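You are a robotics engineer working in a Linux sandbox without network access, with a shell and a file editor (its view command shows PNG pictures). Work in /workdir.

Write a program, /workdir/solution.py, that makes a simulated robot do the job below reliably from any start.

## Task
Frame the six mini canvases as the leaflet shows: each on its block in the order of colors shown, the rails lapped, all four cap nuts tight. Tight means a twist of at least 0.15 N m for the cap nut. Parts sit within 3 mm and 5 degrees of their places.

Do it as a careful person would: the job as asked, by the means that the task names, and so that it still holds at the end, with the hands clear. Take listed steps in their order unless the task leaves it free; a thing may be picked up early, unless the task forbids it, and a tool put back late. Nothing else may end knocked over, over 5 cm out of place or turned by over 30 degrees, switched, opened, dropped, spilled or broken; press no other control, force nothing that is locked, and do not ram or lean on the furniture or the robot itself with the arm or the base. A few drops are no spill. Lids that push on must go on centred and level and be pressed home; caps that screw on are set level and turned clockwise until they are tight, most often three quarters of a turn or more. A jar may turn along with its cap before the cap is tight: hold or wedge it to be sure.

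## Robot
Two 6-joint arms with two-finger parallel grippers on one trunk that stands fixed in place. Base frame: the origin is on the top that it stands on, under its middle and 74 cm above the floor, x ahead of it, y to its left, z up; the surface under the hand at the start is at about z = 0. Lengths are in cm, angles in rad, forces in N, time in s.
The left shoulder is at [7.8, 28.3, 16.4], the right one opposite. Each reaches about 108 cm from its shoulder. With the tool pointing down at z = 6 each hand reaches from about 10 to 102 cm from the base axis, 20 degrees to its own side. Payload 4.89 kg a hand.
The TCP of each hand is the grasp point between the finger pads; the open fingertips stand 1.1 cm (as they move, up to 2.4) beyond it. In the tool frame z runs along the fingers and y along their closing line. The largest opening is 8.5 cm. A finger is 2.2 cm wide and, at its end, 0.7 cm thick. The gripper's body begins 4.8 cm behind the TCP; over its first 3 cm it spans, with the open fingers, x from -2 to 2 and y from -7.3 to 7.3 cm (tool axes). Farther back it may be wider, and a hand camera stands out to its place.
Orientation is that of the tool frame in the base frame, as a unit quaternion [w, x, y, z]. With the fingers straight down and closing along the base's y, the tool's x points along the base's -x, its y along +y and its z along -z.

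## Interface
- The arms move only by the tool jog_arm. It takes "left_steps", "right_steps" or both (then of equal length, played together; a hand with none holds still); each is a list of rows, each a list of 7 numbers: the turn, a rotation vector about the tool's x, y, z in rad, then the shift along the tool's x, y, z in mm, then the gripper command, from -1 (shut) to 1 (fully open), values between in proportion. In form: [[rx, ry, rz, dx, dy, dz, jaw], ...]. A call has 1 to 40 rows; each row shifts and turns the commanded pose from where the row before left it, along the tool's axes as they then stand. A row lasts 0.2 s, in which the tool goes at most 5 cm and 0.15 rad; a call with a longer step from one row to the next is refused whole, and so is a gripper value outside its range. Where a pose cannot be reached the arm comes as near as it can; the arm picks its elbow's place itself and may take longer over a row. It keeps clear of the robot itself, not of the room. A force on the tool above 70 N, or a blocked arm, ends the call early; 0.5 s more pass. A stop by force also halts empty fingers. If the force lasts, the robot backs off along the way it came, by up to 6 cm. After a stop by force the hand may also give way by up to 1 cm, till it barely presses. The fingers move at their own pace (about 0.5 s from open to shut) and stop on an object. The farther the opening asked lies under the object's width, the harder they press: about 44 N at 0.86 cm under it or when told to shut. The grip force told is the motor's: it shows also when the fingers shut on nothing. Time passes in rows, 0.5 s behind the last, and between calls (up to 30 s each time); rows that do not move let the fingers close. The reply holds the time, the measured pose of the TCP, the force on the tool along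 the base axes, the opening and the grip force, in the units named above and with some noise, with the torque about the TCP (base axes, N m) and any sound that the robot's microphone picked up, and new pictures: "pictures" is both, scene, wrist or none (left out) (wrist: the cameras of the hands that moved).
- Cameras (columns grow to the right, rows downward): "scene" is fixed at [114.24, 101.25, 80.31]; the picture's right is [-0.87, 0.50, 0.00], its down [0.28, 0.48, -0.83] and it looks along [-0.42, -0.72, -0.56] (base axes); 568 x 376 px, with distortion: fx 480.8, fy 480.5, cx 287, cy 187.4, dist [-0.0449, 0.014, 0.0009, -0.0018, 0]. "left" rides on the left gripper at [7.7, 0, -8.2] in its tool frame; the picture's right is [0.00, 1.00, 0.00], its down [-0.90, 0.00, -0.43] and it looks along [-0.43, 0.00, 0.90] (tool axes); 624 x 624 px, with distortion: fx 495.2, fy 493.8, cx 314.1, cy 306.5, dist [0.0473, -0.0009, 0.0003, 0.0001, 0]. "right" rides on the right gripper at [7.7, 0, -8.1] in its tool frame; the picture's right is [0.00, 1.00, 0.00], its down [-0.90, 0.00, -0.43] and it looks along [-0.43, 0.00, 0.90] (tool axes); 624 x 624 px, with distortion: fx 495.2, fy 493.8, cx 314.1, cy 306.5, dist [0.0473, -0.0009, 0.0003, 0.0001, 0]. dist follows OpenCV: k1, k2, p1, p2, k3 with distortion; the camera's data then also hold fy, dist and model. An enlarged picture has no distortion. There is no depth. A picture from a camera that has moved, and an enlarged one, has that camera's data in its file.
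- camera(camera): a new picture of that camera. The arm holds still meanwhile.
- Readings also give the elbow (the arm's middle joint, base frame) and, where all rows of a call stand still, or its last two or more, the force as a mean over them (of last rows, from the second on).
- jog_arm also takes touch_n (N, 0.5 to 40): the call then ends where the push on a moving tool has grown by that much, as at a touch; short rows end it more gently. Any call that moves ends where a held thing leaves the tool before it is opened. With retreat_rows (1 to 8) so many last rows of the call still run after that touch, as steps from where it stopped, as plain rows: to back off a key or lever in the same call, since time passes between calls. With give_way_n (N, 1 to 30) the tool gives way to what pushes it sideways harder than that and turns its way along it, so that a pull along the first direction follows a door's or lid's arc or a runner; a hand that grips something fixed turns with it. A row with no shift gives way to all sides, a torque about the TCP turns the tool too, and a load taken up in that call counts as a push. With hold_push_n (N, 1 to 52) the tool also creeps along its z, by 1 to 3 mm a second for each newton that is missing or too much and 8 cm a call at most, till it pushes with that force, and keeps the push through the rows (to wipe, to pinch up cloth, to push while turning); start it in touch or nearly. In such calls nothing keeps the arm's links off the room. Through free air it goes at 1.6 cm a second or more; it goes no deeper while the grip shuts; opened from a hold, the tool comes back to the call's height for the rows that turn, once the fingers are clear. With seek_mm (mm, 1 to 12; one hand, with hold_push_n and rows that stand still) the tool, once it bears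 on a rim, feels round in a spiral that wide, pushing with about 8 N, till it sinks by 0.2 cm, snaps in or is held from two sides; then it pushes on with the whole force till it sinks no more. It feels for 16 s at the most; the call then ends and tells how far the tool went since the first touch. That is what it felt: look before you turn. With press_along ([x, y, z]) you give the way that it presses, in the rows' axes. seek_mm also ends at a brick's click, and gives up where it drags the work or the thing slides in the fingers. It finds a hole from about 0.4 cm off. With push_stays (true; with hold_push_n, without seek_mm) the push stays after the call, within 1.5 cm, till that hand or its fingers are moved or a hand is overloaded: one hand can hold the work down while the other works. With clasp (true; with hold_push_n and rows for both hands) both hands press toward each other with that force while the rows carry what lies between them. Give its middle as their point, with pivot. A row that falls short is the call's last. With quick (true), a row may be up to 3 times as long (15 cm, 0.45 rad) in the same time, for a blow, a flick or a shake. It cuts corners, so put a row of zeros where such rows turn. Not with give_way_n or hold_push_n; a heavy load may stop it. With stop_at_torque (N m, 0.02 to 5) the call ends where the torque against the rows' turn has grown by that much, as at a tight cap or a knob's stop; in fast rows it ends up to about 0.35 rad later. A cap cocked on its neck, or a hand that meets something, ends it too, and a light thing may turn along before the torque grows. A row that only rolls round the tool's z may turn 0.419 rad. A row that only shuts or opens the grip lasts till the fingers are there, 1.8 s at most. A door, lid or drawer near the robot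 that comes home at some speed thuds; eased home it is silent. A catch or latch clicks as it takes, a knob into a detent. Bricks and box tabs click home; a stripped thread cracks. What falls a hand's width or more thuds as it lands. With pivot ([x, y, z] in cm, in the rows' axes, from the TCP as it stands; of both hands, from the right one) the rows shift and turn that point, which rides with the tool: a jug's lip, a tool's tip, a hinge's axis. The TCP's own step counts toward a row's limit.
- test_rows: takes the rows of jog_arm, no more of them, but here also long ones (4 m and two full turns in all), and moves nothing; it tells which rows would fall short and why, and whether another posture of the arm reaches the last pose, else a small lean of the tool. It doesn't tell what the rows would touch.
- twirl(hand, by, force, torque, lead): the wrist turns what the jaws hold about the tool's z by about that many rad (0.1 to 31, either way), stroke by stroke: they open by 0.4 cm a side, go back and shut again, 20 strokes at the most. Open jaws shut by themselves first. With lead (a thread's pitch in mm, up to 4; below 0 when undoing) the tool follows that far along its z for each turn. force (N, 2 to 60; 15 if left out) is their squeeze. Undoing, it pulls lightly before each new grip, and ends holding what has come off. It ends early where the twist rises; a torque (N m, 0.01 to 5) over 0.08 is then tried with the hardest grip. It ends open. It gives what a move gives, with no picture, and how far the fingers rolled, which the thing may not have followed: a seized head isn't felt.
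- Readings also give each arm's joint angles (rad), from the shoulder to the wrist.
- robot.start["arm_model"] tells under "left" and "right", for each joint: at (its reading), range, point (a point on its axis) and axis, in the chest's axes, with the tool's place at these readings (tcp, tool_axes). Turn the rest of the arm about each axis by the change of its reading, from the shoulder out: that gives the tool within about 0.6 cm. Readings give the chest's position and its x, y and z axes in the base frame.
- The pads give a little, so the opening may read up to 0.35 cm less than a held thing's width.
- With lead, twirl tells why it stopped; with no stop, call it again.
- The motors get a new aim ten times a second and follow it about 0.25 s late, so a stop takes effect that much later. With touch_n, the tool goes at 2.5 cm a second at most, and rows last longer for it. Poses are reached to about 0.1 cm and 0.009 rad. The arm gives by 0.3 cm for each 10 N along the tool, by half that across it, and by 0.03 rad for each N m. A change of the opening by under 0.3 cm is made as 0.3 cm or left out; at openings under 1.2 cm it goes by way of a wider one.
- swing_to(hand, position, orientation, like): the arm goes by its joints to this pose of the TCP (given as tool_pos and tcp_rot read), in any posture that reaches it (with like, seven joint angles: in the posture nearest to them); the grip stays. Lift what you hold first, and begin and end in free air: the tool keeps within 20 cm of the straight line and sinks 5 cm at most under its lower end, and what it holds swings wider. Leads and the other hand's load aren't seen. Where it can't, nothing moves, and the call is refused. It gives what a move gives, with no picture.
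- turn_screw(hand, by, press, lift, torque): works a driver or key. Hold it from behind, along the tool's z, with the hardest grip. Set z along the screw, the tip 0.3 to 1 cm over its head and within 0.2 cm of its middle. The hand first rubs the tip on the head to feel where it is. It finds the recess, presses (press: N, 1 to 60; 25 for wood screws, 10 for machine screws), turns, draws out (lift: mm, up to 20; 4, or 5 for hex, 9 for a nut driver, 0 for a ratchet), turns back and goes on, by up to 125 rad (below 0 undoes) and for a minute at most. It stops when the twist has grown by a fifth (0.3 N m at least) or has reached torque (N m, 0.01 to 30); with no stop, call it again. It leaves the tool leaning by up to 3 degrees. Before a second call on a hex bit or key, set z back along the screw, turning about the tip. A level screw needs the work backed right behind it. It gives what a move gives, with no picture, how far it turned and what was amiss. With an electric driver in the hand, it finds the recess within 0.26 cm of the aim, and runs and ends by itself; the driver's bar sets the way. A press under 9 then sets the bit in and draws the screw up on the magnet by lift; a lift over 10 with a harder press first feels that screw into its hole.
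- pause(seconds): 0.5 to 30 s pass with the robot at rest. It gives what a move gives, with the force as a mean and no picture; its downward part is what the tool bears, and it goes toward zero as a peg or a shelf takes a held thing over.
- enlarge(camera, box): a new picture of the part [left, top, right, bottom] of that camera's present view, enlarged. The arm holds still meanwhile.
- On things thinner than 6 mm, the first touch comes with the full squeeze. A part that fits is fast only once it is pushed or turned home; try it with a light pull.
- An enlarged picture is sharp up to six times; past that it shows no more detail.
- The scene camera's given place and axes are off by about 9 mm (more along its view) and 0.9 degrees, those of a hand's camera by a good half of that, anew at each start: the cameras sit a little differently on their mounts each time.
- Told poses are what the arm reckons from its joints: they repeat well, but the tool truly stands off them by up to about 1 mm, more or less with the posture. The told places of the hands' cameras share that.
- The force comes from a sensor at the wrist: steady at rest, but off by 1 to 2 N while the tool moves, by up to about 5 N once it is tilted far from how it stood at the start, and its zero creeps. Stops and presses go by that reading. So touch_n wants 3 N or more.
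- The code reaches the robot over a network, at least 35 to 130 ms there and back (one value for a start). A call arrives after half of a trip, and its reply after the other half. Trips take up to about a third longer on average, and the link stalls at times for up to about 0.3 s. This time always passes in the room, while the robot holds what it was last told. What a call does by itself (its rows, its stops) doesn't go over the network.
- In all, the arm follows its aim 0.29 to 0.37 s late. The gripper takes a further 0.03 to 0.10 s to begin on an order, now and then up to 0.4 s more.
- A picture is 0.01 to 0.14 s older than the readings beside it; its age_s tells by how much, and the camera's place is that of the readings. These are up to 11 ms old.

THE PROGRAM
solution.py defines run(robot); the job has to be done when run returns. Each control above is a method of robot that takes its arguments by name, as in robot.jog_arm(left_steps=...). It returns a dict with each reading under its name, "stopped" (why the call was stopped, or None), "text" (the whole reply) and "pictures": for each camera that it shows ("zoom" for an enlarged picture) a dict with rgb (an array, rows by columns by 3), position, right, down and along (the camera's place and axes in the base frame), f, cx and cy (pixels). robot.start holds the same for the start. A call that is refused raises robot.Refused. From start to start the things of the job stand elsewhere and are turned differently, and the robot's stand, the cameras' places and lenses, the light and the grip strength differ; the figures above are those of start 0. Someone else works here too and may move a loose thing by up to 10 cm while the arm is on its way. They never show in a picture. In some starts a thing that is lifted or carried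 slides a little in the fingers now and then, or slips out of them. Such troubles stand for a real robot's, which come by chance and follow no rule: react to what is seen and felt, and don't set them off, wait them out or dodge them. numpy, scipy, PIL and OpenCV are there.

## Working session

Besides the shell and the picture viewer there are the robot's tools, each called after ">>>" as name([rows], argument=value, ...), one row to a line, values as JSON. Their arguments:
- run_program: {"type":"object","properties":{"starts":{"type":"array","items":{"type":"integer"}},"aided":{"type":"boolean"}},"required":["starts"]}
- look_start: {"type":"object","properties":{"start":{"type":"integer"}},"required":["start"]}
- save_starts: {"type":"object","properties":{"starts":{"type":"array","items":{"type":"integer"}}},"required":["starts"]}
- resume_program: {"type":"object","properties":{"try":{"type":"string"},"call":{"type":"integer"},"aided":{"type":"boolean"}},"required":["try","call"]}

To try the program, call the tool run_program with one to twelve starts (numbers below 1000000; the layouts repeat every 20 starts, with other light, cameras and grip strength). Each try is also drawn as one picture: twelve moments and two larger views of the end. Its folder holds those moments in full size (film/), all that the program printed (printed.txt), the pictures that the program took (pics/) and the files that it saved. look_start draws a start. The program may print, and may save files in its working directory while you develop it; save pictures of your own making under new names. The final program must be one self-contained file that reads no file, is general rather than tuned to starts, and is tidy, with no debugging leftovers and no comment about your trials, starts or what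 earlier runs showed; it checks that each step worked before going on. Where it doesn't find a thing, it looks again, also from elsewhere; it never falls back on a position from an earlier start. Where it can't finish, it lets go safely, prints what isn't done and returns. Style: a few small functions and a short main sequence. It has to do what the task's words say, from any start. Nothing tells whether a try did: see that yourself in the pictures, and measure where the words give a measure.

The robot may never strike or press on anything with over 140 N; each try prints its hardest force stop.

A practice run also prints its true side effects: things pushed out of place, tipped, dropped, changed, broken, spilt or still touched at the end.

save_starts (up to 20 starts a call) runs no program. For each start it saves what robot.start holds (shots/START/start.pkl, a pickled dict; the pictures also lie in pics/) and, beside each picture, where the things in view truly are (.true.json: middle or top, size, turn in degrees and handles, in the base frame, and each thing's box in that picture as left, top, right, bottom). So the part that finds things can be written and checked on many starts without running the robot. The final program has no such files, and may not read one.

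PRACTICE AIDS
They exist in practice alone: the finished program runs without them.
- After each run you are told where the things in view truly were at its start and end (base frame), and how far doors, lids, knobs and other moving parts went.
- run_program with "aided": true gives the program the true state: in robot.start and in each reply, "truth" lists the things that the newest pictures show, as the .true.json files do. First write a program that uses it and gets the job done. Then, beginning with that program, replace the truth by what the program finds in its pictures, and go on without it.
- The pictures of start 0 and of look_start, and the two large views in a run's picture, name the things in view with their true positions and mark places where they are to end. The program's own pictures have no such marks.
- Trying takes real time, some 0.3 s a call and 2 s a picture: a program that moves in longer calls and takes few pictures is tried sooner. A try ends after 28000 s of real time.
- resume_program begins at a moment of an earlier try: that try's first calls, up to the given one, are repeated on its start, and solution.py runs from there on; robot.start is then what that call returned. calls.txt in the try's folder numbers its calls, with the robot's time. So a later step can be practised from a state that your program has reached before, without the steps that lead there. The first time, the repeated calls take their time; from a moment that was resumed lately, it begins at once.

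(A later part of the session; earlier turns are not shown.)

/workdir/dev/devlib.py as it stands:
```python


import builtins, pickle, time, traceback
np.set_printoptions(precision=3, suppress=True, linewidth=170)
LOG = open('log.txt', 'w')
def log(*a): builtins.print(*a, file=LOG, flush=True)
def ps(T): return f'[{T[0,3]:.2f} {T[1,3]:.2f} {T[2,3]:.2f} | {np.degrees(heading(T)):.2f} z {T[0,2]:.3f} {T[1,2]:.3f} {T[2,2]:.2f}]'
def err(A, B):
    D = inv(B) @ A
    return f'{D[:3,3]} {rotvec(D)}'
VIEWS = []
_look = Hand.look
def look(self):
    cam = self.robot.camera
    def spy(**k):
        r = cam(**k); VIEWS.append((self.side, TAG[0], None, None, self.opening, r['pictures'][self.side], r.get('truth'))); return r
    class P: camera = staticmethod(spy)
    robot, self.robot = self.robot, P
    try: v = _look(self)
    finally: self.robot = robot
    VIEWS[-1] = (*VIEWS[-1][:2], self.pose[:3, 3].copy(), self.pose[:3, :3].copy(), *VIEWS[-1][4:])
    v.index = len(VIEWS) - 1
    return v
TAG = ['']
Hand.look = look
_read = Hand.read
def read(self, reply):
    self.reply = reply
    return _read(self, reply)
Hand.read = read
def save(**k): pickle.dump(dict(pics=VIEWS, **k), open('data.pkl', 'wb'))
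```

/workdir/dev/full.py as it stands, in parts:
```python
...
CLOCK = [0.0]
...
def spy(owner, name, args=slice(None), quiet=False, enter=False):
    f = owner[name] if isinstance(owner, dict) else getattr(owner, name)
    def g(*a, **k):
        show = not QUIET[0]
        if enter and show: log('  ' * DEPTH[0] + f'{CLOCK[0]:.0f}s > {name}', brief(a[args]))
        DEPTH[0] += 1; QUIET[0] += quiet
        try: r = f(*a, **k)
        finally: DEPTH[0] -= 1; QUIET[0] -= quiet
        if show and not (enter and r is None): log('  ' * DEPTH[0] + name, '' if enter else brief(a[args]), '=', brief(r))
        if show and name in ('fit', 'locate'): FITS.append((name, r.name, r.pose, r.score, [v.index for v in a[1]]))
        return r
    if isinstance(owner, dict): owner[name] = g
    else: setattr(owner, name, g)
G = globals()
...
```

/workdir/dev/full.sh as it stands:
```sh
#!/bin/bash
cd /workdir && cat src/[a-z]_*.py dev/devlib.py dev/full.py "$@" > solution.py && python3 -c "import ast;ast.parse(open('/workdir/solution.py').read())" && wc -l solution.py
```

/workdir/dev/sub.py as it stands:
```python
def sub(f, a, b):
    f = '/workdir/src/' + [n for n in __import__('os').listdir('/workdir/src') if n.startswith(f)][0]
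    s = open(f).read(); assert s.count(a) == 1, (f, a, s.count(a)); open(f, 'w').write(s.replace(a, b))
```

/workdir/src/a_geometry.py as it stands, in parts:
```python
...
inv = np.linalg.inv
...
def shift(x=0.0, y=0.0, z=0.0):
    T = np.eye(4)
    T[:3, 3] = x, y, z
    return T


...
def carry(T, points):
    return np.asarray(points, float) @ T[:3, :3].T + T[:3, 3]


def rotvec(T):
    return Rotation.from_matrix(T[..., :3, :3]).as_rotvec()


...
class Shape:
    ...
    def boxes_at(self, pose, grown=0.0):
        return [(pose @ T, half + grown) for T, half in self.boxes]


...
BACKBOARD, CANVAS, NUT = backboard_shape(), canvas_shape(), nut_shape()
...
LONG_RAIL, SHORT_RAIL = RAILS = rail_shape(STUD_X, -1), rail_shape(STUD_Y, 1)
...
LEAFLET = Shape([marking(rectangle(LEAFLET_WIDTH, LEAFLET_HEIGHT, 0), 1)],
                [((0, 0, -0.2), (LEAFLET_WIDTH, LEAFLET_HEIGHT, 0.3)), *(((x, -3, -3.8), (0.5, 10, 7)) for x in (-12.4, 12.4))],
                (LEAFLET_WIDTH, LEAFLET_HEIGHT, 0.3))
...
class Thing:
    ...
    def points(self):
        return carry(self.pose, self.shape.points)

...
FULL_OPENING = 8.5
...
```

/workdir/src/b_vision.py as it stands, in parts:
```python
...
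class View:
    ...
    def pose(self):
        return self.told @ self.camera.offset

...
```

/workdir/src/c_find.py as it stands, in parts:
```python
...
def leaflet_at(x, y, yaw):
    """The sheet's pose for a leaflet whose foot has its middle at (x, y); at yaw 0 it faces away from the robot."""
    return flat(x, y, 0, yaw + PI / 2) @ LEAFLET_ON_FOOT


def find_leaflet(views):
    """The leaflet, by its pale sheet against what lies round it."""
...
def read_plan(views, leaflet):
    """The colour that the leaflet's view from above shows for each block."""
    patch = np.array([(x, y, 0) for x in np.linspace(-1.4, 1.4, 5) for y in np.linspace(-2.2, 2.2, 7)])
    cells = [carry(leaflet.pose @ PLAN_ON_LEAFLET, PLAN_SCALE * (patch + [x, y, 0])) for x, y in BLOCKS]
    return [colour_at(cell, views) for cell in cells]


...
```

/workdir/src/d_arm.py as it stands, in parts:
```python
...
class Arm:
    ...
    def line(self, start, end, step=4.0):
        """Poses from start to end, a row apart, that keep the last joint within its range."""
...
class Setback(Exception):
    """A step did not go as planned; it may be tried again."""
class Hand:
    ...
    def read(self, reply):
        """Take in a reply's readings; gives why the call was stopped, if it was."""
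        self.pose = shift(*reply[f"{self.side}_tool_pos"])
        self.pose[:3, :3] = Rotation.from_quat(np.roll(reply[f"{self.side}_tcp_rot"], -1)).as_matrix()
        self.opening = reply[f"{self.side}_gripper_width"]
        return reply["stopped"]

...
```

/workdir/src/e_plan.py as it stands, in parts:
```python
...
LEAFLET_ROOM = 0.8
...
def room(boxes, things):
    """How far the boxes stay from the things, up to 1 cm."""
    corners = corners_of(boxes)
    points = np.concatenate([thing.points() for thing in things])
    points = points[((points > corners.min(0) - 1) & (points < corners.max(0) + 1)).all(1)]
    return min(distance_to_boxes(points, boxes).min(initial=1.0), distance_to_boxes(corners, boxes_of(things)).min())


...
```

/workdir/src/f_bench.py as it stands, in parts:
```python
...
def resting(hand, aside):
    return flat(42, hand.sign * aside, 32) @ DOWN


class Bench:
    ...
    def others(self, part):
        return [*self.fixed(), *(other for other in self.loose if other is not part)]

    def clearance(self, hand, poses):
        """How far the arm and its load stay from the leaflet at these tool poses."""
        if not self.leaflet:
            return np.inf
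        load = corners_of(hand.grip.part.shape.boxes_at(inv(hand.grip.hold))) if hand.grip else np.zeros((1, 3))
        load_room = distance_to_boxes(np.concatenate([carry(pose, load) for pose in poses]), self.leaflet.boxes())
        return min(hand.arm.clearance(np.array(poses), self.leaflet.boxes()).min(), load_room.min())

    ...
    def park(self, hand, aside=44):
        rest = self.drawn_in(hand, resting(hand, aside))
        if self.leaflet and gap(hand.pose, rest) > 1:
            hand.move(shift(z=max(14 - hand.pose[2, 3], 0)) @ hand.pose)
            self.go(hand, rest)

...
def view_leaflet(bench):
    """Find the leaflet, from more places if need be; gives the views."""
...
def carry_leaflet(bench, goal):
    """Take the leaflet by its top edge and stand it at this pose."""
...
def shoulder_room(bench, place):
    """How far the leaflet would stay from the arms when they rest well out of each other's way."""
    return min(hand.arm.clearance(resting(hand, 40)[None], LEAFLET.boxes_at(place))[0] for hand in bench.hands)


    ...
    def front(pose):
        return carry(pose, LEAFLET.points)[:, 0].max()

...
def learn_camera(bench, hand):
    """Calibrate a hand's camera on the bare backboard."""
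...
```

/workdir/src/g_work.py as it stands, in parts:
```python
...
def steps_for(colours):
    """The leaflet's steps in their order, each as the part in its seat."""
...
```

>>> run_program(starts=[88,77,79,71,60,61,54,56])

```text
start 88: the program ran to its end; ended at 1435 s after 535 calls; force stops 0; side effects: none; picture: runs/027_start88/film.png
truly, at the start (base frame, cm): frame backboard middle [55.7, -0.2, 2.2], turned 89.0 degrees; long rail middle [52.1, -39.2, 1.9], turned -179.0 degrees; short rail middle [53.0, -33.4, 1.9], turned -179.0 degrees; long rail middle [56.0, -24.4, 1.9], turned -179.0 degrees; short rail middle [59.9, -19.6, 1.9], turned 2.0 degrees; purple mini canvas middle [44.5, 31.0, 1.5], turned 90.0 degrees; pink mini canvas middle [55.5, 39.5, 1.5], turned 90.0 degrees; orange mini canvas middle [44.5, 22.5, 1.5], turned 90.0 degrees; yellow mini canvas middle [58.4, 20.6, 1.5], turned 170.0 degrees; teal mini canvas middle [44.5, 39.5, 1.5], turned 90.0 degrees; blue mini canvas middle [54.7, 31.5, 1.5], turned 55.0 degrees; cap nut middle [67.2, 18.0, 1.1], turned 137.0 degrees; cap nut middle [63.4, 30.0, 1.6], turned 145.0 degrees; cap nut middle [64.5, 33.9, 1.6], turned 90.0 degrees; cap nut middle [64.4, 41.9, 1.6], turned 135.0 degrees; parts board middle [52.5, 31.0, 0.5], turned 90.0 degrees
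truly, at the end (base frame, cm): frame backboard middle [55.4, -0.2, 2.2], turned 90.0 degrees; long rail middle [65.7, -0.2, 2.4], turned -90.0 degrees; short rail middle [55.6, 12.5, 2.4], turned 180.0 degrees; long rail middle [45.2, 0.0, 2.4], turned 90.0 degrees; short rail middle [55.4, -12.8, 2.4], turned -1.0 degrees; purple mini canvas middle [51.2, -7.2, 2.6], turned 90.0 degrees; pink mini canvas middle [51.3, -0.2, 2.6], turned 90.0 degrees; orange mini canvas middle [51.3, 6.8, 2.6], turned 90.0 degrees; yellow mini canvas middle [59.6, -7.2, 2.6], turned 90.0 degrees; teal mini canvas middle [59.7, -0.2, 2.6], turned 90.0 degrees; blue mini canvas middle [59.7, 6.7, 2.6], turned 90.0 degrees; cap nut middle [45.3, 12.5, 4.1], turned -161.0 degrees; cap nut middle [65.7, 12.3, 4.1], turned 103.0 degrees; cap nut middle [45.1, -12.7, 4.1], turned 23.0 degrees; cap nut middle [65.5, -12.9, 4.1], turned 71.0 degrees; parts board middle [52.0, -30.5, 0.5], turned 91.0 degrees
At the canvas on block 3: the fingers missed the canvas.

start 77: the program ran to its end; ended at 195 s after 108 calls; force stops 0; side effects: none; picture: runs/027_start77/film.png
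truly, at the start (base frame, cm): frame backboard middle [50.3, -0.7, 2.2], turned 88.0 degrees; long rail middle [49.5, -38.6, 1.9], turned 173.0 degrees; short rail middle [54.5, -34.0, 1.9], turned -179.0 degrees; long rail middle [50.9, -27.1, 1.9], turned 173.0 degrees; short rail middle [47.3, -20.2, 1.9], turned -7.0 degrees; purple mini canvas middle [44.5, 31.0, 1.5], turned 90.0 degrees; pink mini canvas middle [53.6, 39.4, 1.5], turned -98.0 degrees; orange mini canvas middle [45.9, 19.8, 1.5], turned -172.0 degrees; yellow mini canvas middle [56.7, 20.2, 1.5], turned -48.0 degrees; teal mini canvas middle [44.5, 39.5, 1.5], turned 90.0 degrees; blue mini canvas middle [57.4, 30.4, 1.5], turned -172.0 degrees; cap nut middle [69.8, 32.8, 1.0], turned -94.0 degrees; cap nut middle [64.5, 28.1, 1.6], turned 90.0 degrees; cap nut middle [66.6, 18.1, 1.2], turned -53.0 degrees; cap nut middle [66.0, 38.7, 1.6], turned -75.0 degrees; parts board middle [52.5, 31.0, 0.5], turned 90.0 degrees
truly, at the end (base frame, cm): frame backboard middle [50.3, -0.7, 2.2], turned 88.0 degrees; long rail middle [49.5, -38.6, 1.9], turned 173.0 degrees; short rail middle [54.5, -34.0, 1.9], turned -179.0 degrees; long rail middle [50.9, -27.1, 1.9], turned 173.0 degrees; short rail middle [47.3, -20.2, 1.9], turned -7.0 degrees; purple mini canvas middle [44.5, 31.0, 1.5], turned 90.0 degrees; pink mini canvas middle [53.6, 39.4, 1.5], turned -98.0 degrees; orange mini canvas middle [45.9, 19.8, 1.5], turned -172.0 degrees; yellow mini canvas middle [56.7, 20.2, 1.5], turned -48.0 degrees; teal mini canvas middle [44.5, 39.5, 1.5], turned 90.0 degrees; blue mini canvas middle [57.4, 30.4, 1.5], turned -172.0 degrees; cap nut middle [69.8, 32.8, 1.0], turned -94.0 degrees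; cap nut middle [64.5, 28.1, 1.6], turned 90.0 degrees; cap nut middle [66.6, 18.1, 1.2], turned -53.0 degrees; cap nut middle [66.0, 38.7, 1.6], turned -75.0 degrees; parts board middle [50.6, -30.0, 0.5], turned 83.0 degrees
Could not assemble: the leaflet does not come along.
Not done: the whole frame.

start 79: the program ran to its end; ended at 1449 s after 558 calls; force stops 0; side effects: none; picture: runs/027_start79/film.png
truly, at the start (base frame, cm): frame backboard middle [46.8, 2.7, 2.2], turned 93.0 degrees; long rail middle [56.0, -39.2, 1.9], turned -167.0 degrees; short rail middle [55.7, -33.3, 1.9], turned -167.0 degrees; long rail middle [55.0, -27.2, 1.9], turned -175.0 degrees; short rail middle [54.3, -20.8, 1.9], turned 8.0 degrees; purple mini canvas middle [44.5, 31.0, 1.5], turned 90.0 degrees; pink mini canvas middle [59.5, 41.7, 1.5], turned 22.0 degrees; orange mini canvas middle [44.5, 22.5, 1.5], turned 90.0 degrees; yellow mini canvas middle [55.5, 22.5, 1.5], turned 90.0 degrees; teal mini canvas middle [44.5, 39.5, 1.5], turned 90.0 degrees; blue mini canvas middle [55.5, 31.0, 1.5], turned 90.0 degrees; cap nut middle [66.9, 20.7, 1.6], turned 41.0 degrees; cap nut middle [61.9, 26.6, 1.6], turned 69.0 degrees; cap nut middle [62.6, 33.5, 1.6], turned -98.0 degrees; cap nut middle [69.9, 38.9, 1.0], turned -94.0 degrees; parts board middle [52.5, 31.0, 0.5], turned 90.0 degrees
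truly, at the end (base frame, cm): frame backboard middle [46.4, 2.8, 2.2], turned 93.0 degrees; long rail middle [56.7, 3.3, 2.4], turned -87.0 degrees; short rail middle [47.0, -9.8, 2.4], turned -178.0 degrees; long rail middle [36.1, 2.4, 2.4], turned -87.0 degrees; short rail middle [45.9, 15.4, 2.4], turned 3.0 degrees; purple mini canvas middle [42.5, -4.4, 2.6], turned 93.0 degrees; pink mini canvas middle [42.2, 2.5, 2.6], turned -87.0 degrees; orange mini canvas middle [41.9, 9.5, 2.6], turned 92.0 degrees; yellow mini canvas middle [50.9, -4.0, 2.6], turned 93.0 degrees; teal mini canvas middle [50.6, 2.9, 2.6], turned 93.0 degrees; blue mini canvas middle [50.3, 9.9, 2.6], turned 93.0 degrees; cap nut middle [56.0, 15.8, 4.1], turned 43.0 degrees; cap nut middle [57.1, -9.4, 4.1], turned 24.0 degrees; cap nut middle [36.8, -10.3, 4.1], turned -157.0 degrees; cap nut middle [35.6, 14.9, 4.1], turned -56.0 degrees; parts board middle [54.0, -30.7, 0.5], turned 103.0 degrees
At the cap nut 3: the arm stopped in row 4 (left hand): the held thing left the tool; the commanded pose is now the measured one.

start 71: the program ran to its end; ended at 1621 s after 633 calls; force stops 0; side effects: none; picture: runs/027_start71/film.png
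truly, at the start (base frame, cm): frame backboard middle [56.6, 0.2, 2.2], turned -103.0 degrees; long rail middle [53.9, -39.7, 1.9], turned -176.0 degrees; short rail middle [54.4, -33.9, 1.9], turned -176.0 degrees; long rail middle [51.4, -28.5, 1.9], turned 175.0 degrees; short rail middle [53.5, -22.3, 1.9], turned -176.0 degrees; purple mini canvas middle [44.5, 31.0, 1.5], turned 90.0 degrees; pink mini canvas middle [57.9, 39.1, 1.5], turned -106.0 degrees; orange mini canvas middle [44.5, 22.5, 1.5], turned 90.0 degrees; yellow mini canvas middle [53.9, 23.1, 1.5], turned -105.0 degrees; teal mini canvas middle [44.5, 39.5, 1.5], turned 90.0 degrees; blue mini canvas middle [55.5, 31.0, 1.5], turned 90.0 degrees; cap nut middle [50.9, 36.7, 1.6], turned -52.0 degrees; cap nut middle [62.3, 32.5, 1.6], turned 88.0 degrees; cap nut middle [65.8, 37.3, 1.6], turned -41.0 degrees; cap nut middle [69.8, 19.6, 1.0], turned -90.0 degrees; parts board middle [52.5, 31.0, 0.5], turned 90.0 degrees
truly, at the end (base frame, cm): frame backboard middle [56.4, 0.2, 2.2], turned -103.0 degrees; long rail middle [46.4, 2.5, 2.4], turned -103.0 degrees; short rail middle [53.7, -12.1, 2.4], turned 167.0 degrees; long rail middle [66.4, -2.0, 2.4], turned -102.0 degrees; short rail middle [59.2, 12.5, 2.4], turned 167.0 degrees; purple mini canvas middle [50.7, -5.7, 2.6], turned 77.0 degrees; pink mini canvas middle [52.3, 1.1, 2.6], turned -103.0 degrees; orange mini canvas middle [53.7, 7.9, 2.6], turned 78.0 degrees; yellow mini canvas middle [59.0, -7.6, 2.6], turned -102.0 degrees; teal mini canvas middle [60.5, -0.8, 2.6], turned 78.0 degrees; blue mini canvas middle [61.9, 6.1, 2.6], turned 77.0 degrees; cap nut middle [63.6, -14.3, 4.1], turned -112.0 degrees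; cap nut middle [43.7, -9.9, 4.1], turned 40.0 degrees; cap nut middle [69.1, 10.3, 4.1], turned -137.0 degrees; cap nut middle [49.1, 14.7, 4.1], turned -45.0 degrees; paint-stained t-shirt middle [29.0, -53.5, 5.4], its own corners (two of the hem, then the upper outer ends) [[26.9, -62.9, 0.2], [27.3, -59.2, 0.1], [36.8, -63.4, 2.1], [30.6, -63.0, 0.2]], the middle of its top edge [28.9, -48.6, 9.9], 12% lying open
At the canvas on block 1: the fingers met something beside the canvas.
At the canvas on block 2: the arm stopped in row 2 (left hand): the held thing left the tool; the commanded pose is now the measured one.

start 60: the program ran to its end; ended at 257 s after 146 calls; force stops 0; side effects: none; picture: runs/027_start60/film.png
truly, at the start (base frame, cm): frame backboard middle [56.8, 1.0, 2.2], turned -174.0 degrees; long rail middle [59.2, -36.6, 1.9], turned -176.0 degrees; short rail middle [59.8, -30.7, 1.9], turned -176.0 degrees; long rail middle [58.4, -25.0, 1.9], turned -176.0 degrees; short rail middle [59.0, -19.2, 1.9], turned -176.0 degrees; purple mini canvas middle [49.5, 31.0, 1.5], turned 90.0 degrees; pink mini canvas middle [58.4, 41.4, 1.5], turned 8.0 degrees; orange mini canvas middle [49.5, 22.5, 1.5], turned 90.0 degrees; yellow mini canvas middle [57.9, 22.3, 1.5], turned -157.0 degrees; teal mini canvas middle [49.5, 39.5, 1.5], turned 90.0 degrees; blue mini canvas middle [57.6, 31.5, 1.5], turned 3.0 degrees; cap nut middle [69.5, 22.3, 1.6], turned 90.0 degrees; cap nut middle [65.8, 28.3, 1.6], turned 125.0 degrees; cap nut middle [71.0, 30.1, 1.6], turned 101.0 degrees; cap nut middle [74.9, 38.8, 1.0], turned 91.0 degrees; parts board middle [57.5, 31.0, 0.5], turned 90.0 degrees
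truly, at the end (base frame, cm): frame backboard middle [56.8, 1.0, 2.2], turned -174.0 degrees; long rail middle [59.2, -36.6, 1.9], turned -176.0 degrees; short rail middle [59.8, -30.7, 1.9], turned -176.0 degrees; long rail middle [58.4, -25.0, 1.9], turned -176.0 degrees; short rail middle [59.0, -19.2, 1.9], turned -176.0 degrees; purple mini canvas middle [49.5, 31.0, 1.5], turned 90.0 degrees; pink mini canvas middle [58.4, 41.4, 1.5], turned 8.0 degrees; orange mini canvas middle [49.5, 22.5, 1.5], turned 90.0 degrees; yellow mini canvas middle [57.9, 22.3, 1.5], turned -157.0 degrees; teal mini canvas middle [49.5, 39.5, 1.5], turned 90.0 degrees; blue mini canvas middle [57.6, 31.5, 1.5], turned 3.0 degrees; cap nut middle [69.5, 22.3, 1.6], turned 90.0 degrees; cap nut middle [65.8, 28.3, 1.6], turned 125.0 degrees; cap nut middle [71.0, 30.1, 1.6], turned 101.0 degrees; cap nut middle [74.9, 38.8, 1.0], turned 91.0 degrees; paint-stained t-shirt middle [34.0, -53.5, 5.4], its own corners (two of the hem, then the upper outer ends) [[31.9, -62.9, 0.2], [32.3, -59.2, 0.1], [41.8, -63.4, 2.1], [35.6, -63.0, 0.2]], the middle of its top edge [33.9, -48.6, 9.9], 12% lying open
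Could not assemble: the leaflet does not come along.
Could not g: the leaflet does not come along.
Not done: the whole frame.

start 61: the program ran to its end; ended at 1387 s after 523 calls; force stops 0; side effects: none; picture: runs/027_start61/film.png
truly, at the start (base frame, cm): frame backboard middle [50.2, 0.6, 2.2], turned -12.0 degrees; long rail middle [49.3, -37.6, 1.9], turned 170.0 degrees; short rail middle [51.3, -32.1, 1.9], turned 170.0 degrees; long rail middle [51.3, -26.2, 1.9], turned 170.0 degrees; short rail middle [48.0, -20.1, 1.9], turned -12.0 degrees; purple mini canvas middle [44.5, 31.0, 1.5], turned 90.0 degrees; pink mini canvas middle [55.5, 39.5, 1.5], turned 90.0 degrees; orange mini canvas middle [46.7, 20.1, 1.5], turned -18.0 degrees; yellow mini canvas middle [58.7, 19.4, 1.5], turned -91.0 degrees; teal mini canvas middle [44.5, 39.5, 1.5], turned 90.0 degrees; blue mini canvas middle [54.0, 30.7, 1.5], turned 175.0 degrees; cap nut middle [67.6, 35.8, 1.6], turned 93.0 degrees; cap nut middle [69.9, 24.0, 1.0], turned 85.0 degrees; cap nut middle [62.4, 30.1, 1.6], turned -66.0 degrees; cap nut middle [59.9, 34.3, 1.6], turned 125.0 degrees; parts board middle [52.5, 31.0, 0.5], turned 90.0 degrees
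truly, at the end (base frame, cm): frame backboard middle [50.0, 0.7, 2.2], turned -12.0 degrees; long rail middle [47.8, -9.4, 2.4], turned -12.0 degrees; short rail middle [37.6, 3.4, 2.4], turned -102.0 degrees; long rail middle [52.1, 10.7, 2.4], turned 168.0 degrees; short rail middle [62.3, -1.8, 2.4], turned 78.0 degrees; purple mini canvas middle [56.0, -4.8, 2.6], turned -12.0 degrees; pink mini canvas middle [49.2, -3.4, 2.6], turned -12.0 degrees; orange mini canvas middle [42.3, -2.0, 2.6], turned -12.0 degrees; yellow mini canvas middle [57.7, 3.3, 2.6], turned 168.0 degrees; teal mini canvas middle [50.9, 4.7, 2.6], turned -12.0 degrees; blue mini canvas middle [44.0, 6.2, 2.6], turned 168.0 degrees; cap nut middle [39.7, 13.2, 4.1], turned 43.0 degrees; cap nut middle [35.6, -6.7, 4.1], turned -15.0 degrees; cap nut middle [64.4, 8.1, 4.1], turned -117.0 degrees; cap nut middle [60.2, -11.9, 4.1], turned 56.0 degrees; paint-stained t-shirt middle [29.0, -53.5, 5.4], its own corners (two of the hem, then the upper outer ends) [[26.9, -62.9, 0.2], [27.3, -59.2, 0.1], [36.8, -63.4, 2.1], [30.6, -63.0, 0.2]], the middle of its top edge [28.9, -48.6, 9.9], 12% lying open

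start 54: the program ran to its end; ended at 1517 s after 594 calls; force stops 0; side effects: none; picture: runs/027_start54/film.png
truly, at the start (base frame, cm): frame backboard middle [54.7, -0.1, 2.2], turned -173.0 degrees; long rail middle [55.3, -37.4, 1.9], turned 176.0 degrees; short rail middle [56.8, -31.7, 1.9], turned 176.0 degrees; long rail middle [56.2, -25.8, 1.9], turned 176.0 degrees; short rail middle [57.6, -20.1, 1.9], turned 176.0 degrees; purple mini canvas middle [44.5, 31.0, 1.5], turned 90.0 degrees; pink mini canvas middle [55.5, 39.5, 1.5], turned 90.0 degrees; orange mini canvas middle [44.5, 22.5, 1.5], turned 90.0 degrees; yellow mini canvas middle [55.6, 25.3, 1.5], turned 88.0 degrees; teal mini canvas middle [44.5, 39.5, 1.5], turned 90.0 degrees; blue mini canvas middle [64.7, 34.8, 1.5], turned 70.0 degrees; cap nut middle [63.7, 24.2, 1.6], turned -33.0 degrees; cap nut middle [66.6, 19.6, 1.6], turned 149.0 degrees; cap nut middle [61.9, 19.2, 1.6], turned 104.0 degrees; cap nut middle [62.0, 41.4, 1.6], turned 105.0 degrees; parts board middle [52.5, 31.0, 0.5], turned 90.0 degrees
truly, at the end (base frame, cm): frame backboard middle [54.5, 0.0, 2.2], turned -173.0 degrees; long rail middle [55.7, -10.2, 2.4], turned -173.0 degrees; short rail middle [67.1, 1.4, 2.4], turned -84.0 degrees; long rail middle [53.4, 10.2, 2.4], turned -173.0 degrees; short rail middle [42.0, -1.5, 2.4], turned -84.0 degrees; purple mini canvas middle [47.0, 3.4, 2.6], turned 6.0 degrees; pink mini canvas middle [54.0, 4.1, 2.6], turned 7.0 degrees; orange mini canvas middle [60.9, 5.0, 2.6], turned 7.0 degrees; yellow mini canvas middle [48.0, -5.0, 2.6], turned 6.0 degrees; teal mini canvas middle [55.0, -4.2, 2.6], turned 6.0 degrees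; blue mini canvas middle [61.9, -3.3, 2.6], turned 7.0 degrees; cap nut middle [40.8, 8.6, 4.1], turned -63.0 degrees; cap nut middle [65.8, 11.6, 4.1], turned 138.0 degrees; cap nut middle [68.2, -8.7, 4.1], turned 59.0 degrees; cap nut middle [43.2, -11.6, 4.1], turned 36.0 degrees; paint-stained t-shirt middle [29.0, -53.5, 5.4], its own corners (two of the hem, then the upper outer ends) [[26.9, -62.9, 0.2], [27.3, -59.2, 0.1], [36.8, -63.4, 2.1], [30.6, -63.0, 0.2]], the middle of its top edge [28.9, -48.6, 9.9], 12% lying open
At the canvas on block 3: the arm stopped in row 4 (left hand): the held thing left the tool; the commanded pose is now the measured one.
At the canvas on block 3: the fingers met something beside the canvas.
At the canvas on block 3: the arm stopped in row 9 (left hand): the held thing left the tool; the commanded pose is now the measured one.

start 56: the program ran to its end; ended at 1541 s after 593 calls; force stops 0; side effects: none; picture: runs/027_start56/film.png
truly, at the start (base frame, cm): frame backboard middle [49.0, -0.4, 2.2], turned -83.0 degrees; long rail middle [50.6, -39.5, 1.9], turned 171.0 degrees; short rail middle [52.4, -34.0, 1.9], turned 171.0 degrees; long rail middle [52.3, -28.1, 1.9], turned 171.0 degrees; short rail middle [54.2, -22.5, 1.9], turned 171.0 degrees; purple mini canvas middle [44.5, 31.0, 1.5], turned 90.0 degrees; pink mini canvas middle [64.9, 37.1, 1.5], turned 47.0 degrees; orange mini canvas middle [44.5, 22.5, 1.5], turned 90.0 degrees; yellow mini canvas middle [54.5, 18.5, 1.4], turned -90.0 degrees; teal mini canvas middle [47.2, 40.6, 1.5], turned -99.0 degrees; blue mini canvas middle [55.5, 31.0, 1.5], turned 90.0 degrees; cap nut middle [61.0, 22.9, 1.6], turned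 -113.0 degrees; cap nut middle [60.4, 17.1, 1.0], turned -5.0 degrees; cap nut middle [69.9, 30.9, 1.0], turned -83.0 degrees; cap nut middle [57.1, 25.0, 1.6], turned 163.0 degrees; parts board middle [52.5, 31.0, 0.5], turned 90.0 degrees
truly, at the end (base frame, cm): frame backboard middle [48.7, -0.4, 2.2], turned -83.0 degrees; long rail middle [38.5, -1.5, 2.4], turned -83.0 degrees; short rail middle [47.3, 12.2, 2.4], turned -173.0 degrees; long rail middle [58.9, 0.8, 2.4], turned 97.0 degrees; short rail middle [50.3, -12.9, 2.4], turned -174.0 degrees; purple mini canvas middle [45.4, -7.9, 2.6], turned 97.0 degrees; pink mini canvas middle [44.6, -0.9, 2.6], turned 97.0 degrees; orange mini canvas middle [43.8, 6.1, 2.6], turned 97.0 degrees; yellow mini canvas middle [53.8, -6.8, 2.6], turned -83.0 degrees; teal mini canvas middle [52.9, 0.1, 2.6], turned -83.0 degrees; blue mini canvas middle [52.0, 7.1, 2.6], turned 97.0 degrees; cap nut middle [40.1, -14.1, 4.1], turned -154.0 degrees; cap nut middle [57.3, 13.3, 4.1], turned 97.0 degrees; cap nut middle [37.1, 10.9, 4.1], turned -48.0 degrees; cap nut middle [60.3, -11.7, 4.1], turned 124.0 degrees; paint-stained t-shirt middle [29.0, -53.5, 5.4], its own corners (two of the hem, then the upper outer ends) [[26.9, -62.9, 0.2], [27.3, -59.2, 0.1], [36.8, -63.3, 2.1], [30.6, -63.0, 0.2]], the middle of its top edge [28.9, -48.6, 9.9], 12% lying open
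At the short rail 2: the arm stopped in row 4 (right hand): the held thing left the tool; the commanded pose is now the measured one.
At the cap nut 3: the arm stopped in row 15 (left hand): the held thing left the tool; the commanded pose is now the measured one.
```

```bash
cd /workdir; for s in 77 60; do echo == $s; grep -v "open 0" runs/027_start$s/log.txt | sed 's/ z [-0-9. ]*\]/]/g; s/stopped in row . (left hand): //; s/off \[[^]]*\]//' | cut -c1-150 | head -50; done
```

```text
== 77
find_leaflet () = <leaflet [20.15 -3.36 13.42 | 82.40] 0.98>
find_backboard () = <backboard [50.84 -0.73 -0.00 | 87.79] 0.66>
36s > move_leaflet ([22.84 -0.21 13.42 | 84.27])
  find_leaflet () = <leaflet [20.19 -3.40 13.42 | 82.46] 0.98>
  53s > carry_leaflet ()
    feel False [12.99 -1.45 25.90 | 82.47]  F [-1.1, 1.1, 0.0] w 8.51
  find_leaflet () = <leaflet [21.65 -0.03 13.42 | 84.43] 0.98>
  87s > carry_leaflet ()
    feel False [14.29 0.68 25.92 | 83.94]  F [-1.2, 1.3, -0.1] w 8.51
  find_leaflet () = <leaflet [21.58 -0.13 13.42 | 84.11] 0.98>
  120s > carry_leaflet ()
    feel False [14.26 0.62 25.82 | 84.20]  F [-1.1, 1.4, 0.3] w 8.48
  find_leaflet () = <leaflet [21.58 0.03 13.42 | 84.23] 0.98>
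!!! Could not assemble: the leaflet does not come along.
154s > empty_hands ()
154s > put_leaflet_back ()
  154s > move_leaflet ([20.15 -3.36 13.42 | 82.40])
    find_leaflet () = <leaflet [21.59 -0.00 13.42 | 84.25] 0.98>
    155s > carry_leaflet ()
      feel False [14.32 1.72 25.90 | 83.98]  F [-1.5, 1.2, 0.3] w 8.51
    find_leaflet () = <leaflet [19.07 -3.23 13.42 | 82.49] 0.98>
!!! Not done: the whole frame.
END 195s cpu 14s views 19 to do 0 board <backboard [50.84 -0.73 -0.00 | 87.79] 0.66>
== 60
find_leaflet () = <leaflet [24.81 4.44 13.42 | 100.20] 0.80>
find_backboard () = <backboard [56.36 0.84 0.00 | 5.92] 0.53>
36s > move_leaflet ([24.59 2.21 13.42 | 95.73])
  find_leaflet () = <leaflet [24.85 4.47 13.42 | 100.26] 0.82>
  53s > carry_leaflet ()
    feel False [17.58 3.07 25.96 | 100.33]  F [2.5, 0.0, 3.2] w 8.51
  find_leaflet () = <leaflet [23.23 2.04 13.42 | 95.13] 0.84>
  85s > carry_leaflet ()
    feel False [15.91 1.40 25.91 | 95.29]  F [2.1, -0.1, 3.1] w 8.51
  find_leaflet () = <leaflet [23.20 1.89 13.42 | 95.09] 0.82>
  117s > carry_leaflet ()
    feel False [15.88 1.26 25.90 | 94.88]  F [2.4, 0.5, 3.0] w 8.51
  find_leaflet () = <leaflet [23.29 2.05 13.42 | 95.34] 0.83>
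!!! Could not assemble: the leaflet does not come along.
149s > empty_hands ()
149s > put_leaflet_back ()
  149s > move_leaflet ([24.81 4.44 13.42 | 100.20])
    find_leaflet () = <leaflet [23.26 2.06 13.42 | 95.32] 0.82>
    153s > carry_leaflet ()
      feel False [15.93 1.35 25.90 | 95.35]  F [2.7, 0.4, 2.9] w 8.51
    find_leaflet () = <leaflet [23.58 4.12 13.42 | 99.36] 0.81>
    185s > carry_leaflet ()
      feel False [16.35 2.91 25.98 | 99.29]  F [2.0, 0.4, 3.0] w 8.49
    find_leaflet () = <leaflet [23.47 4.31 13.42 | 99.64] 0.79>
    216s > carry_leaflet ()
      feel False [16.20 3.06 25.96 | 99.74]  F [2.2, 0.1, 3.3] w 8.51
      STOP left the force on the tool changed by as much as was asked; the commanded pose now lies on the row's line, as far along as the tool got [2.
    find_leaflet () = <leaflet [23.63 4.26 13.42 | 99.89] 0.79>
!!! Could not g: the leaflet does not come along.
!!! Not done: the whole frame.
END 257s cpu 22s views 21 to do 0 board <backboard [56.36 0.84 0.00 | 5.92] 0.53>
```

```bash
cd /workdir && cat > /tmp/e.py <<'E'
import sys; sys.path.insert(0,'/workdir/dev')
from sub import sub
sub('f', '''    """See to it that the leaflet stands at this pose."""
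    for tries_left in (3, 2, 1, 0):
        view_leaflet(bench)
        if np.linalg.norm(bench.leaflet.points() - carry(goal, LEAFLET.points), axis=1).max() < 1.2:
            return
        if tries_left:
            carry_leaflet(bench, goal)
    raise Setback("the leaflet does not come along")
''', '''    """See to it that the leaflet stands at this pose."""
    def seen_within(leeway):
        view_leaflet(bench)
        return np.linalg.norm(bench.leaflet.points() - carry(goal, LEAFLET.points), axis=1).max() < leeway

    if seen_within(1.0):
        return
    for _ in range(3):
        carry_leaflet(bench, goal)
        if seen_within(2.5):
            return
    raise Setback("the leaflet does not come along")
''')
sub('f', '''def shoulder_room(bench, place):
    """How far the leaflet would stay from the arms when they rest well out of each other's way."""
    return min(hand.arm.clearance(resting(hand, 40)[None], LEAFLET.boxes_at(place))[0] for hand in bench.hands)


''', '')
sub('f', '''    places = [leaflet_at(x, y, yaw) for x in np.arange(19, 26.1, 1.75) for y in range(-6, 7, 2) for yaw in (-0.2, -0.1, 0, 0.1, 0.2)]
    return [place for place in places if front(place) < max(front(bench.leaflet_home), 33)
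            and room(LEAFLET.boxes_at(place, 2)[:1], bench.others(None)) > 0 and shoulder_room(bench, place) > 1.8]''',
'''    def is_free(place):
        off_arms = min(hand.arm.clearance(resting(hand, 40)[None], LEAFLET.boxes_at(place))[0] for hand in bench.hands)
        return off_arms > 1.8 and room(LEAFLET.boxes_at(place, 2)[:1], bench.others(None)) > 0

    places = [leaflet_at(x, y, yaw) for x in np.arange(19, 26.1, 1.75) for y in range(-6, 7, 2) for yaw in (-0.2, -0.1, 0, 0.1, 0.2)]
    return [place for place in places if front(place) < max(front(bench.leaflet_home), 33) and is_free(place)]''')
sub('f', '''    """Stand the leaflet aside if the arm would brush it at one of these poses; best so that the later ones are free too."""''',
'''    """Stand the leaflet aside if it would hinder the arm at these poses, or the other arm in giving way to it.

    The new place best leaves the later poses free too.
    """''')
sub('f', '''    if min(bench.clearance(hand, poses), shoulder_room(bench, bench.leaflet.pose)) < LEAFLET_ROOM:
''', '''    other = bench.other(hand)
    rest = resting(other, np.clip(25 + max(other.sign * pose[1, 3] for pose in poses), 28, 40))
    if min(bench.clearance(hand, poses), bench.clearance(other, [rest])) < LEAFLET_ROOM:
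''')
sub('f', '''        self.park(self.left if hand is self.right else self.right)
''', '''        self.park(self.other(hand))
''')
sub('f', '''    def fixed(self):
''', '''    def other(self, hand):
        return self.left if hand is self.right else self.right

    def fixed(self):
''')
sub('g', '''    for hand in bench.hands:
        learn_camera(bench, hand)
    bench.leaflet_home = find_leaflet(first_views).pose
    bench.to_do = steps_for(read_plan(view_leaflet(bench), bench.leaflet))
''', '''    learn_camera(bench, bench.right)
    bench.leaflet_home = find_leaflet(first_views).pose
    leaflet_views = view_leaflet(bench)
    bench.to_do = steps_for(read_plan(leaflet_views, bench.leaflet))
    learn_camera(bench, bench.left)
''')
E
python3 /tmp/e.py; sed -i 's/    else: setattr(owner, name, g)/    else: setattr(owner, name, g)\n    g.__name__ = name/' dev/full.py; cd dev; (timeout 550 python3 t_plan2.py 20 21 22 23 24 25 26 27 28 29 > /tmp/p1.txt 2>&1 &  timeout 550 python3 t_plan2.py 30 31 32 33 34 35 36 37 38 39 > /tmp/p2.txt 2>&1; wait); cat /tmp/p1.txt /tmp/p2.txt | grep -v "stage\|seat" | sed 's/ z -*0.00 -*0.00 1.00//g; s/ orange.*//; s/ -*0.00|/|/g; s/LEAFLET//' | cut -c1-130 | paste -sd' ' | sed 's/  */ /g; s/\([23][0-9] park\)/\n\1/g'
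```

```text
20 park [-44, 40] places 80 -- [24.0 3.6|101] -> [26.0 2.0|90] 0.0 2.6 2.0 llllllrrrrllll 
21 park [-44, 40] places 22 -- [20.0 6.6|88] -> [20.8 2.0|84] 0.0 6.8 2.5 rlllllrrrrllll 
22 park [-40, 44] places 81 -- [23.4 -10.0|81] -> [24.2 -6.0|90] 8.0 -1.3 2.0 llllllrrrrllll 
23 park [-44, 44] places 27 -- llllllrrrrllll 
24 park [-44, 44] places 48 -- [25.4 10.0|90] -> [24.2 2.0|90] 0.0 10.0 2.0 llllllrrrrllll 
25 park [-44, 44] places 51 -- llllllrrrrllll 
26 park [-44, 44] places 29 -- llllllrrlrllll 
27 park [-44, 44] places 104 -- [25.1 0.3|80] -> [20.8 -6.0|96] 5.0 6.2 -1.6 llllllrlrrllll 
28 park [-28, 44] places 28 [19.3 -4.3|82] -> [20.8 -0.0|84] 2.0 -1.6 2.5 -- llllllrrrrllll 
29 park [-44, 44] places 103 -- [24.2 10.8|77] -> [26.0 -4.0|84] 2.0 14.0 -1.5 llllllrrrrllll 
30 park [-44, 40] places 28 -- [20.0 8.8|89] -> [22.5 2.0|90] 0.0 8.9 2.0 llllllrrrrllll 
31 park [-44, 36] places 27 -- [21.0 11.6|86] -> [20.8 -0.0|84] 0.0 11.9 0.5 llllllrrrrllll 
32 park [-44, 44] places 28 -- llllllrrrrllll 
33 park [-44, 40] places 103 -- [25.3 6.4|103] -> [24.2 2.0|101] 0.0 5.2 1.0 [24.2 2.0|101] -> [26.0 2.0|96] 0.0 1.0 1.5 llllllrrrrllll 
34 park [-44, 44] places 35 -- llllllrrrrllll 
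35 park [-44, 44] places 43 -- llllllrrrrllll 
36 park [-44, 40] places 27 -- llllllrrrrrlll 
37 park [-32, 44] places 28 [19.1 -3.1|82] -> [20.8 -0.0|84] 1.0 -1.4 1.5 -- llllllrrrrllll 
38 park [-44, 40] places 27 -- [22.6 12.8|89] -> [22.5 2.0|90] 0.0 12.9 2.0 llllllrrrrllll 
39 park [-32, 44] places 27 -- [19.7 -5.5|86] -> [20.8 -2.0|90] 4.0 -1.2 2.0 llllllrrrrllll
```

```bash
cd /workdir && for d in runs/027_start{88,79,71,61,54,56}; do echo "== $d $(sed -n 1,12p $d/log.txt | grep find_leaflet | tail -1 | cut -c27-55)"; grep "move_leaflet\|find_leaflet\|carry_leaf" $d/log.txt | sed 's/ z [-0-9. ]*\]/]/g; s/find_leaflet () = <leaflet//; s/ 13.42 //; s/[0-9]*s > carry_leaflet ()/CARRY/' | paste -sd' ' | sed 's/  */ /g; s/\([0-9]*s > move\)/\n\1/g'; done; dev/lg 027_start54 "install.*block 3" 60 190 | grep -v "settle\|open"
```

```text
== runs/027_start88  [22.64 -1.37 13.42 | 84.24 z
 [21.23 -3.53| 81.57] 0.84> 
38s > move_leaflet ([22.84 -0.21| 84.27]) [21.81 -3.61| 83.12] 0.85> CARRY [22.47 -0.08| 83.88] 0.85> [21.43 -4.71| 82.01] 0.97> [22.64 -1.37| 84.24] 0.98> 
1384s > move_leaflet ([21.43 -4.71| 82.01]) [22.59 -1.34| 84.38] 0.95> CARRY [21.34 -4.68| 82.11] 0.97>
== runs/027_start79  [24.38 -6.41 13.42 | 89.64 z
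 [21.90 -5.26| 86.15] 0.99> 
37s > move_leaflet ([24.60 -6.00| 90.00]) [21.92 -5.26| 86.21] 0.98> CARRY [24.35 -6.02| 89.64] 0.97> [21.92 -5.64| 86.23] 0.99> [24.38 -6.41| 89.64] 0.98> 
376s > move_leaflet ([24.60 -2.00| 90.00]) [24.36 -6.44| 89.72] 0.98> CARRY [24.46 -1.96| 90.19] 0.98> 
1400s > move_leaflet ([21.92 -5.64| 86.23]) [24.42 -1.93| 90.04] 0.98> CARRY [21.72 -5.51| 85.95] 0.98>
== runs/027_start71  [22.54 5.32 13.42 | 84.27 z 
 [21.98 12.27| 86.55] 0.73> 
38s > move_leaflet ([22.84 5.79| 84.27]) [22.78 12.05| 86.68] 0.78> CARRY [21.90 6.02| 83.88] 0.82> [22.49 11.62| 86.97] 0.95> [22.54 5.32| 84.27] 0.97> 
884s > move_leaflet ([22.84 -0.21| 84.27]) [22.44 5.30| 84.62] 0.86> CARRY [22.48 -0.21| 84.59] 0.86> 
1570s > move_leaflet ([22.49 11.62| 86.97]) [22.50 -0.21| 84.58] 0.87> CARRY [22.26 11.79| 87.17] 0.96>
== runs/027_start61  [24.40 4.56 13.42 | 90.54 z 
 [20.51 7.62| 91.80] 0.83> 
36s > move_leaflet ([24.60 6.00| 90.00]) [20.53 7.66| 91.76] 0.83> CARRY [24.04 5.97| 90.22] 0.81> [21.01 6.11| 92.09] 0.98> [24.40 4.56| 90.54] 0.95> 
496s > move_leaflet ([22.85 -0.00| 90.00]) [24.28 4.53| 90.57] 0.96> CARRY [22.52 -0.08| 89.87] 0.98> 
1338s > move_leaflet ([21.01 6.11| 92.09]) [22.68 -0.13| 90.13] 0.93> CARRY [20.79 6.25| 92.10] 0.97>
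== runs/027_start54  [25.43 -2.02 13.42 | 86.73 z
 [25.28 -1.04| 87.16] 0.74> [25.42 -2.04| 86.76] 0.98> [25.43 -2.02| 86.73] 0.97> 
1501s > move_leaflet ([25.42 -2.04| 86.76]) [25.39 -2.01| 86.80] 0.98>
== runs/027_start56  [22.40 -0.33 13.42 | 95.07 z
 [22.89 1.79| 98.43] 0.89> 
38s > move_leaflet ([22.84 0.21| 95.73]) [22.89 1.89| 98.34] 0.88> CARRY [22.25 0.14| 95.69] 0.90> [23.07 1.34| 97.88] 0.95> [22.40 -0.33| 95.07] 0.98> 
1490s > move_leaflet ([23.07 1.34| 97.88]) [22.39 -0.33| 95.12] 0.98> CARRY [22.86 1.29| 97.29] 0.98>
189s > install (<canvas on block 3 [-7.00 4.20 2.57 | 90.00 z1.00] 0.00>)
  best_move () = (<grip left c0.4 o6.1 <canvas [44.52 30.93 1.49 | -179.90 z1.00] 0.86> hold [0.00 -0.00 1.81 | -0.00 z-1.00]> [47.22 3.22 2.57 | 96.93 z1.00])
  locate (v36 v37)) = <canvas [44.54 30.92 1.41 | 179.92 z1.00] 0.87>
  feel False [44.52 30.89 3.21 | 179.89 z-1.00] off [-0.02  -0.033 -0.012] F [0.0, -0.3, -0.5] w 6.12
  204s > lift ()
  207s > lower ()
    STOP left stopped in row 4 (left hand): the held thing left the tool; the commanded pose is now the measured one [0.6, -0.4, 0.1] [0.02, 0.08, 0.01]
!!! At the canvas on block 3: the arm stopped in row 4 (left hand): the held thing left the tool; the commanded pose is now the measured one.
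  208s > empty_hands ()
  211s > survey ()
    find_backboard () = <backboard [54.74 -0.14 -0.00 | 7.04 z1.00] 0.87>
    find_parts () = (<long rail [55.45 -37.47 1.86 | 175.87 z1.00] 0.81> <short rail [57.70 -20.17 1.91 | 175.86 z1.00] 0.84> <short rail [56.87 -31.74 1.84 | 175.87 z1.00] 0.84> <long rail 
  best_move () = (<grip left c0.5 o6.1 <canvas [44.62 27.57 1.49 | 171.77 z1.00] 0.89> hold [0.00 -0.00 1.81 | -0.00 z-1.00]> [47.28 3.17 2.57 | 97.04 z1.00])
  locate (v50 v51)) = <canvas [44.64 27.56 1.41 | 171.75 z1.00] 0.85>
  STOP left stopped in row 7 (left hand): touch [0.0, -0.1, 0.4] [-0.03, -0.05, 0.0]
  feel True [44.65 27.58 3.95 | 171.62 z-1.00] off [0.01  0.023 0.727] F [0.0, -0.1, 0.4] w 6.12
!!! At the canvas on block 3: the fingers met something beside the canvas.
  285s > empty_hands ()
  285s > survey ()
    find_backboard () = <backboard [54.76 -0.14 -0.00 | 7.01 z1.00] 0.89>
    find_parts () = (<short rail [56.86 -31.78 1.86 | 175.85 z1.00] 0.84> <long rail [56.29 -25.91 1.85 | 175.84 z1.00] 0.82> <long rail [55.44 -37.49 1.85 | 175.85 z1.00] 0.82> <short rail 
  best_move () = (<grip left c1.5 o8.1 <canvas [41.67 33.18 1.47 | 172.32 z1.00] 0.88> hold [0.00 0.00 1.34 | 90.00 z-1.00]> [47.30 3.18 2.57 | 97.01 z1.00])
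  locate (v64 v65)) = <canvas [41.68 33.20 1.44 | 171.96 z1.00] 0.81>
  feel False [41.69 33.20 2.80 | -97.86 z-1.00] off [0.01  0.003 0.024] F [0.6, 0.2, 0.6] w 8.14
  354s > lift ()
  356s > lower ()
    STOP left stopped in row 9 (left hand): the held thing left the tool; the commanded pose is now the measured one [0.1, -0.1, -0.4] [0.0, 0.01, 0.01]
!!! At the canvas on block 3: the arm stopped in row 9 (left hand): the held thing left the tool; the commanded pose is now the measured one.
  359s > empty_hands ()
  363s > survey ()
    find_backboard () = <backboard [54.73 -0.14 -0.00 | 7.01 z1.00] 0.89>
    find_parts () = (<short rail [56.85 -31.76 1.91 | 175.85 z1.00] 0.81> <long rail [55.42 -37.46 1.94 | 175.83 z1.00] 0.86> <short rail [57.70 -20.18 1.89 | 175.86 z1.00] 0.86> <long rail 
  best_move () = (<grip left c0.6 o6.1 <canvas [47.34 17.58 1.39 | 130.65 z1.00] 0.82> hold [0.00 -0.00 1.81 | -0.00 z-1.00]> [47.27 3.17 2.57 | 97.01 z1.00])
  locate (v78 v79)) = <canvas [47.29 17.63 1.32 | 131.21 z -0.006 -0.167 0.99] 0.87>
  best_move () = (<grip left c0.7 o6.1 <canvas [47.29 17.63 1.32 | 131.21 z -0.006 -0.167 0.99] 0.87> hold [0.00 -0.00 1.81 | -0.00 z-1.00]> [47.27 3.17 2.57 | 97.01 z1.00])
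  locate (v80 v81)) = <canvas [47.33 17.60 1.26 | 131.26 z -0.005 -0.167 0.99] 0.86>
  feel False [47.31 17.29 3.02 | 131.19 z 0.009 0.169 -0.99] off [-0.014 -0.01  -0.02 ] F [-0.9, -0.3, -0.2] w 6.12
  439s > lift ()
  441s > lower ()
    fit (v82)) = <canvas [47.87 -1.76 7.32 | 96.91 z1.00] 0.94>
    fit (v82)) = <frame [54.67 -0.11 -0.00 | 7.04 z1.00] 0.85>
    fit (v82)) = <backboard [54.67 -0.10 -0.00 | 7.12 z1.00] 0.57>
    STOP left stopped in row 5 (left hand): touch [0.7, -0.7, 0.5] [0.09, 0.07, -0.02]
    feel True [47.20 3.12 4.39 | 97.54 z-1.00] off [0.04  0.02  0.466] F [0.7, -0.7, 0.5] w 5.0
  lower  = [47.20 3.20 2.57 | 97.12 z1.00]
```

```bash
cd /workdir && cat > dev/drop.py <<'E'


# development only: lets each part fall once on its way, to exercise the recovery
DROPPED = set()
DROP_KINDS = (CANVAS, LONG_RAIL, SHORT_RAIL, NUT)
_line_up = line_up
def line_up(bench, grip, seat):
    hand, step = grip.hand, bench.to_do[0]
    if step.name not in DROPPED and step.shape in DROP_KINDS:
        DROPPED.add(step.name)
        rng = np.random.default_rng(int(CLOCK[0] * 10))
        tool = bench.board.pose @ seat @ grip.hold
        bench.park(bench.other(hand))
        poses = hand.arm.line(hand.pose, shift(z=4.0) @ tool)
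        k = int(rng.uniform(0.5, 1.0) * len(poses))
        poses = poses[:k + 2]
        steps = inv([hand.pose, *poses[:-1]]) @ poses
        jaw = np.where(np.arange(len(poses)) < k - 1, hand.asked, min(grip.width + 0.6, 8.5))
        rows = np.c_[rotvec(steps), 10 * steps[:, :3, 3], 2 * jaw / FULL_OPENING - 1].tolist()
        hand.asked = jaw[-1]
        hand.read(hand.robot.jog_arm(**{f"{hand.side}_steps": rows[-40:]}))
        log('DROP at', ps(inv(bench.board.pose) @ hand.pose @ inv(grip.hold)))
        raise Setback('dropped')
    return _line_up(bench, grip, seat)
def print(*a):
    if not a[0].endswith('dropped.'): builtins.print(*a)
    log('!!!', *a)
E
dev/full.sh dev/drop.py
```

```text
1611 solution.py
```

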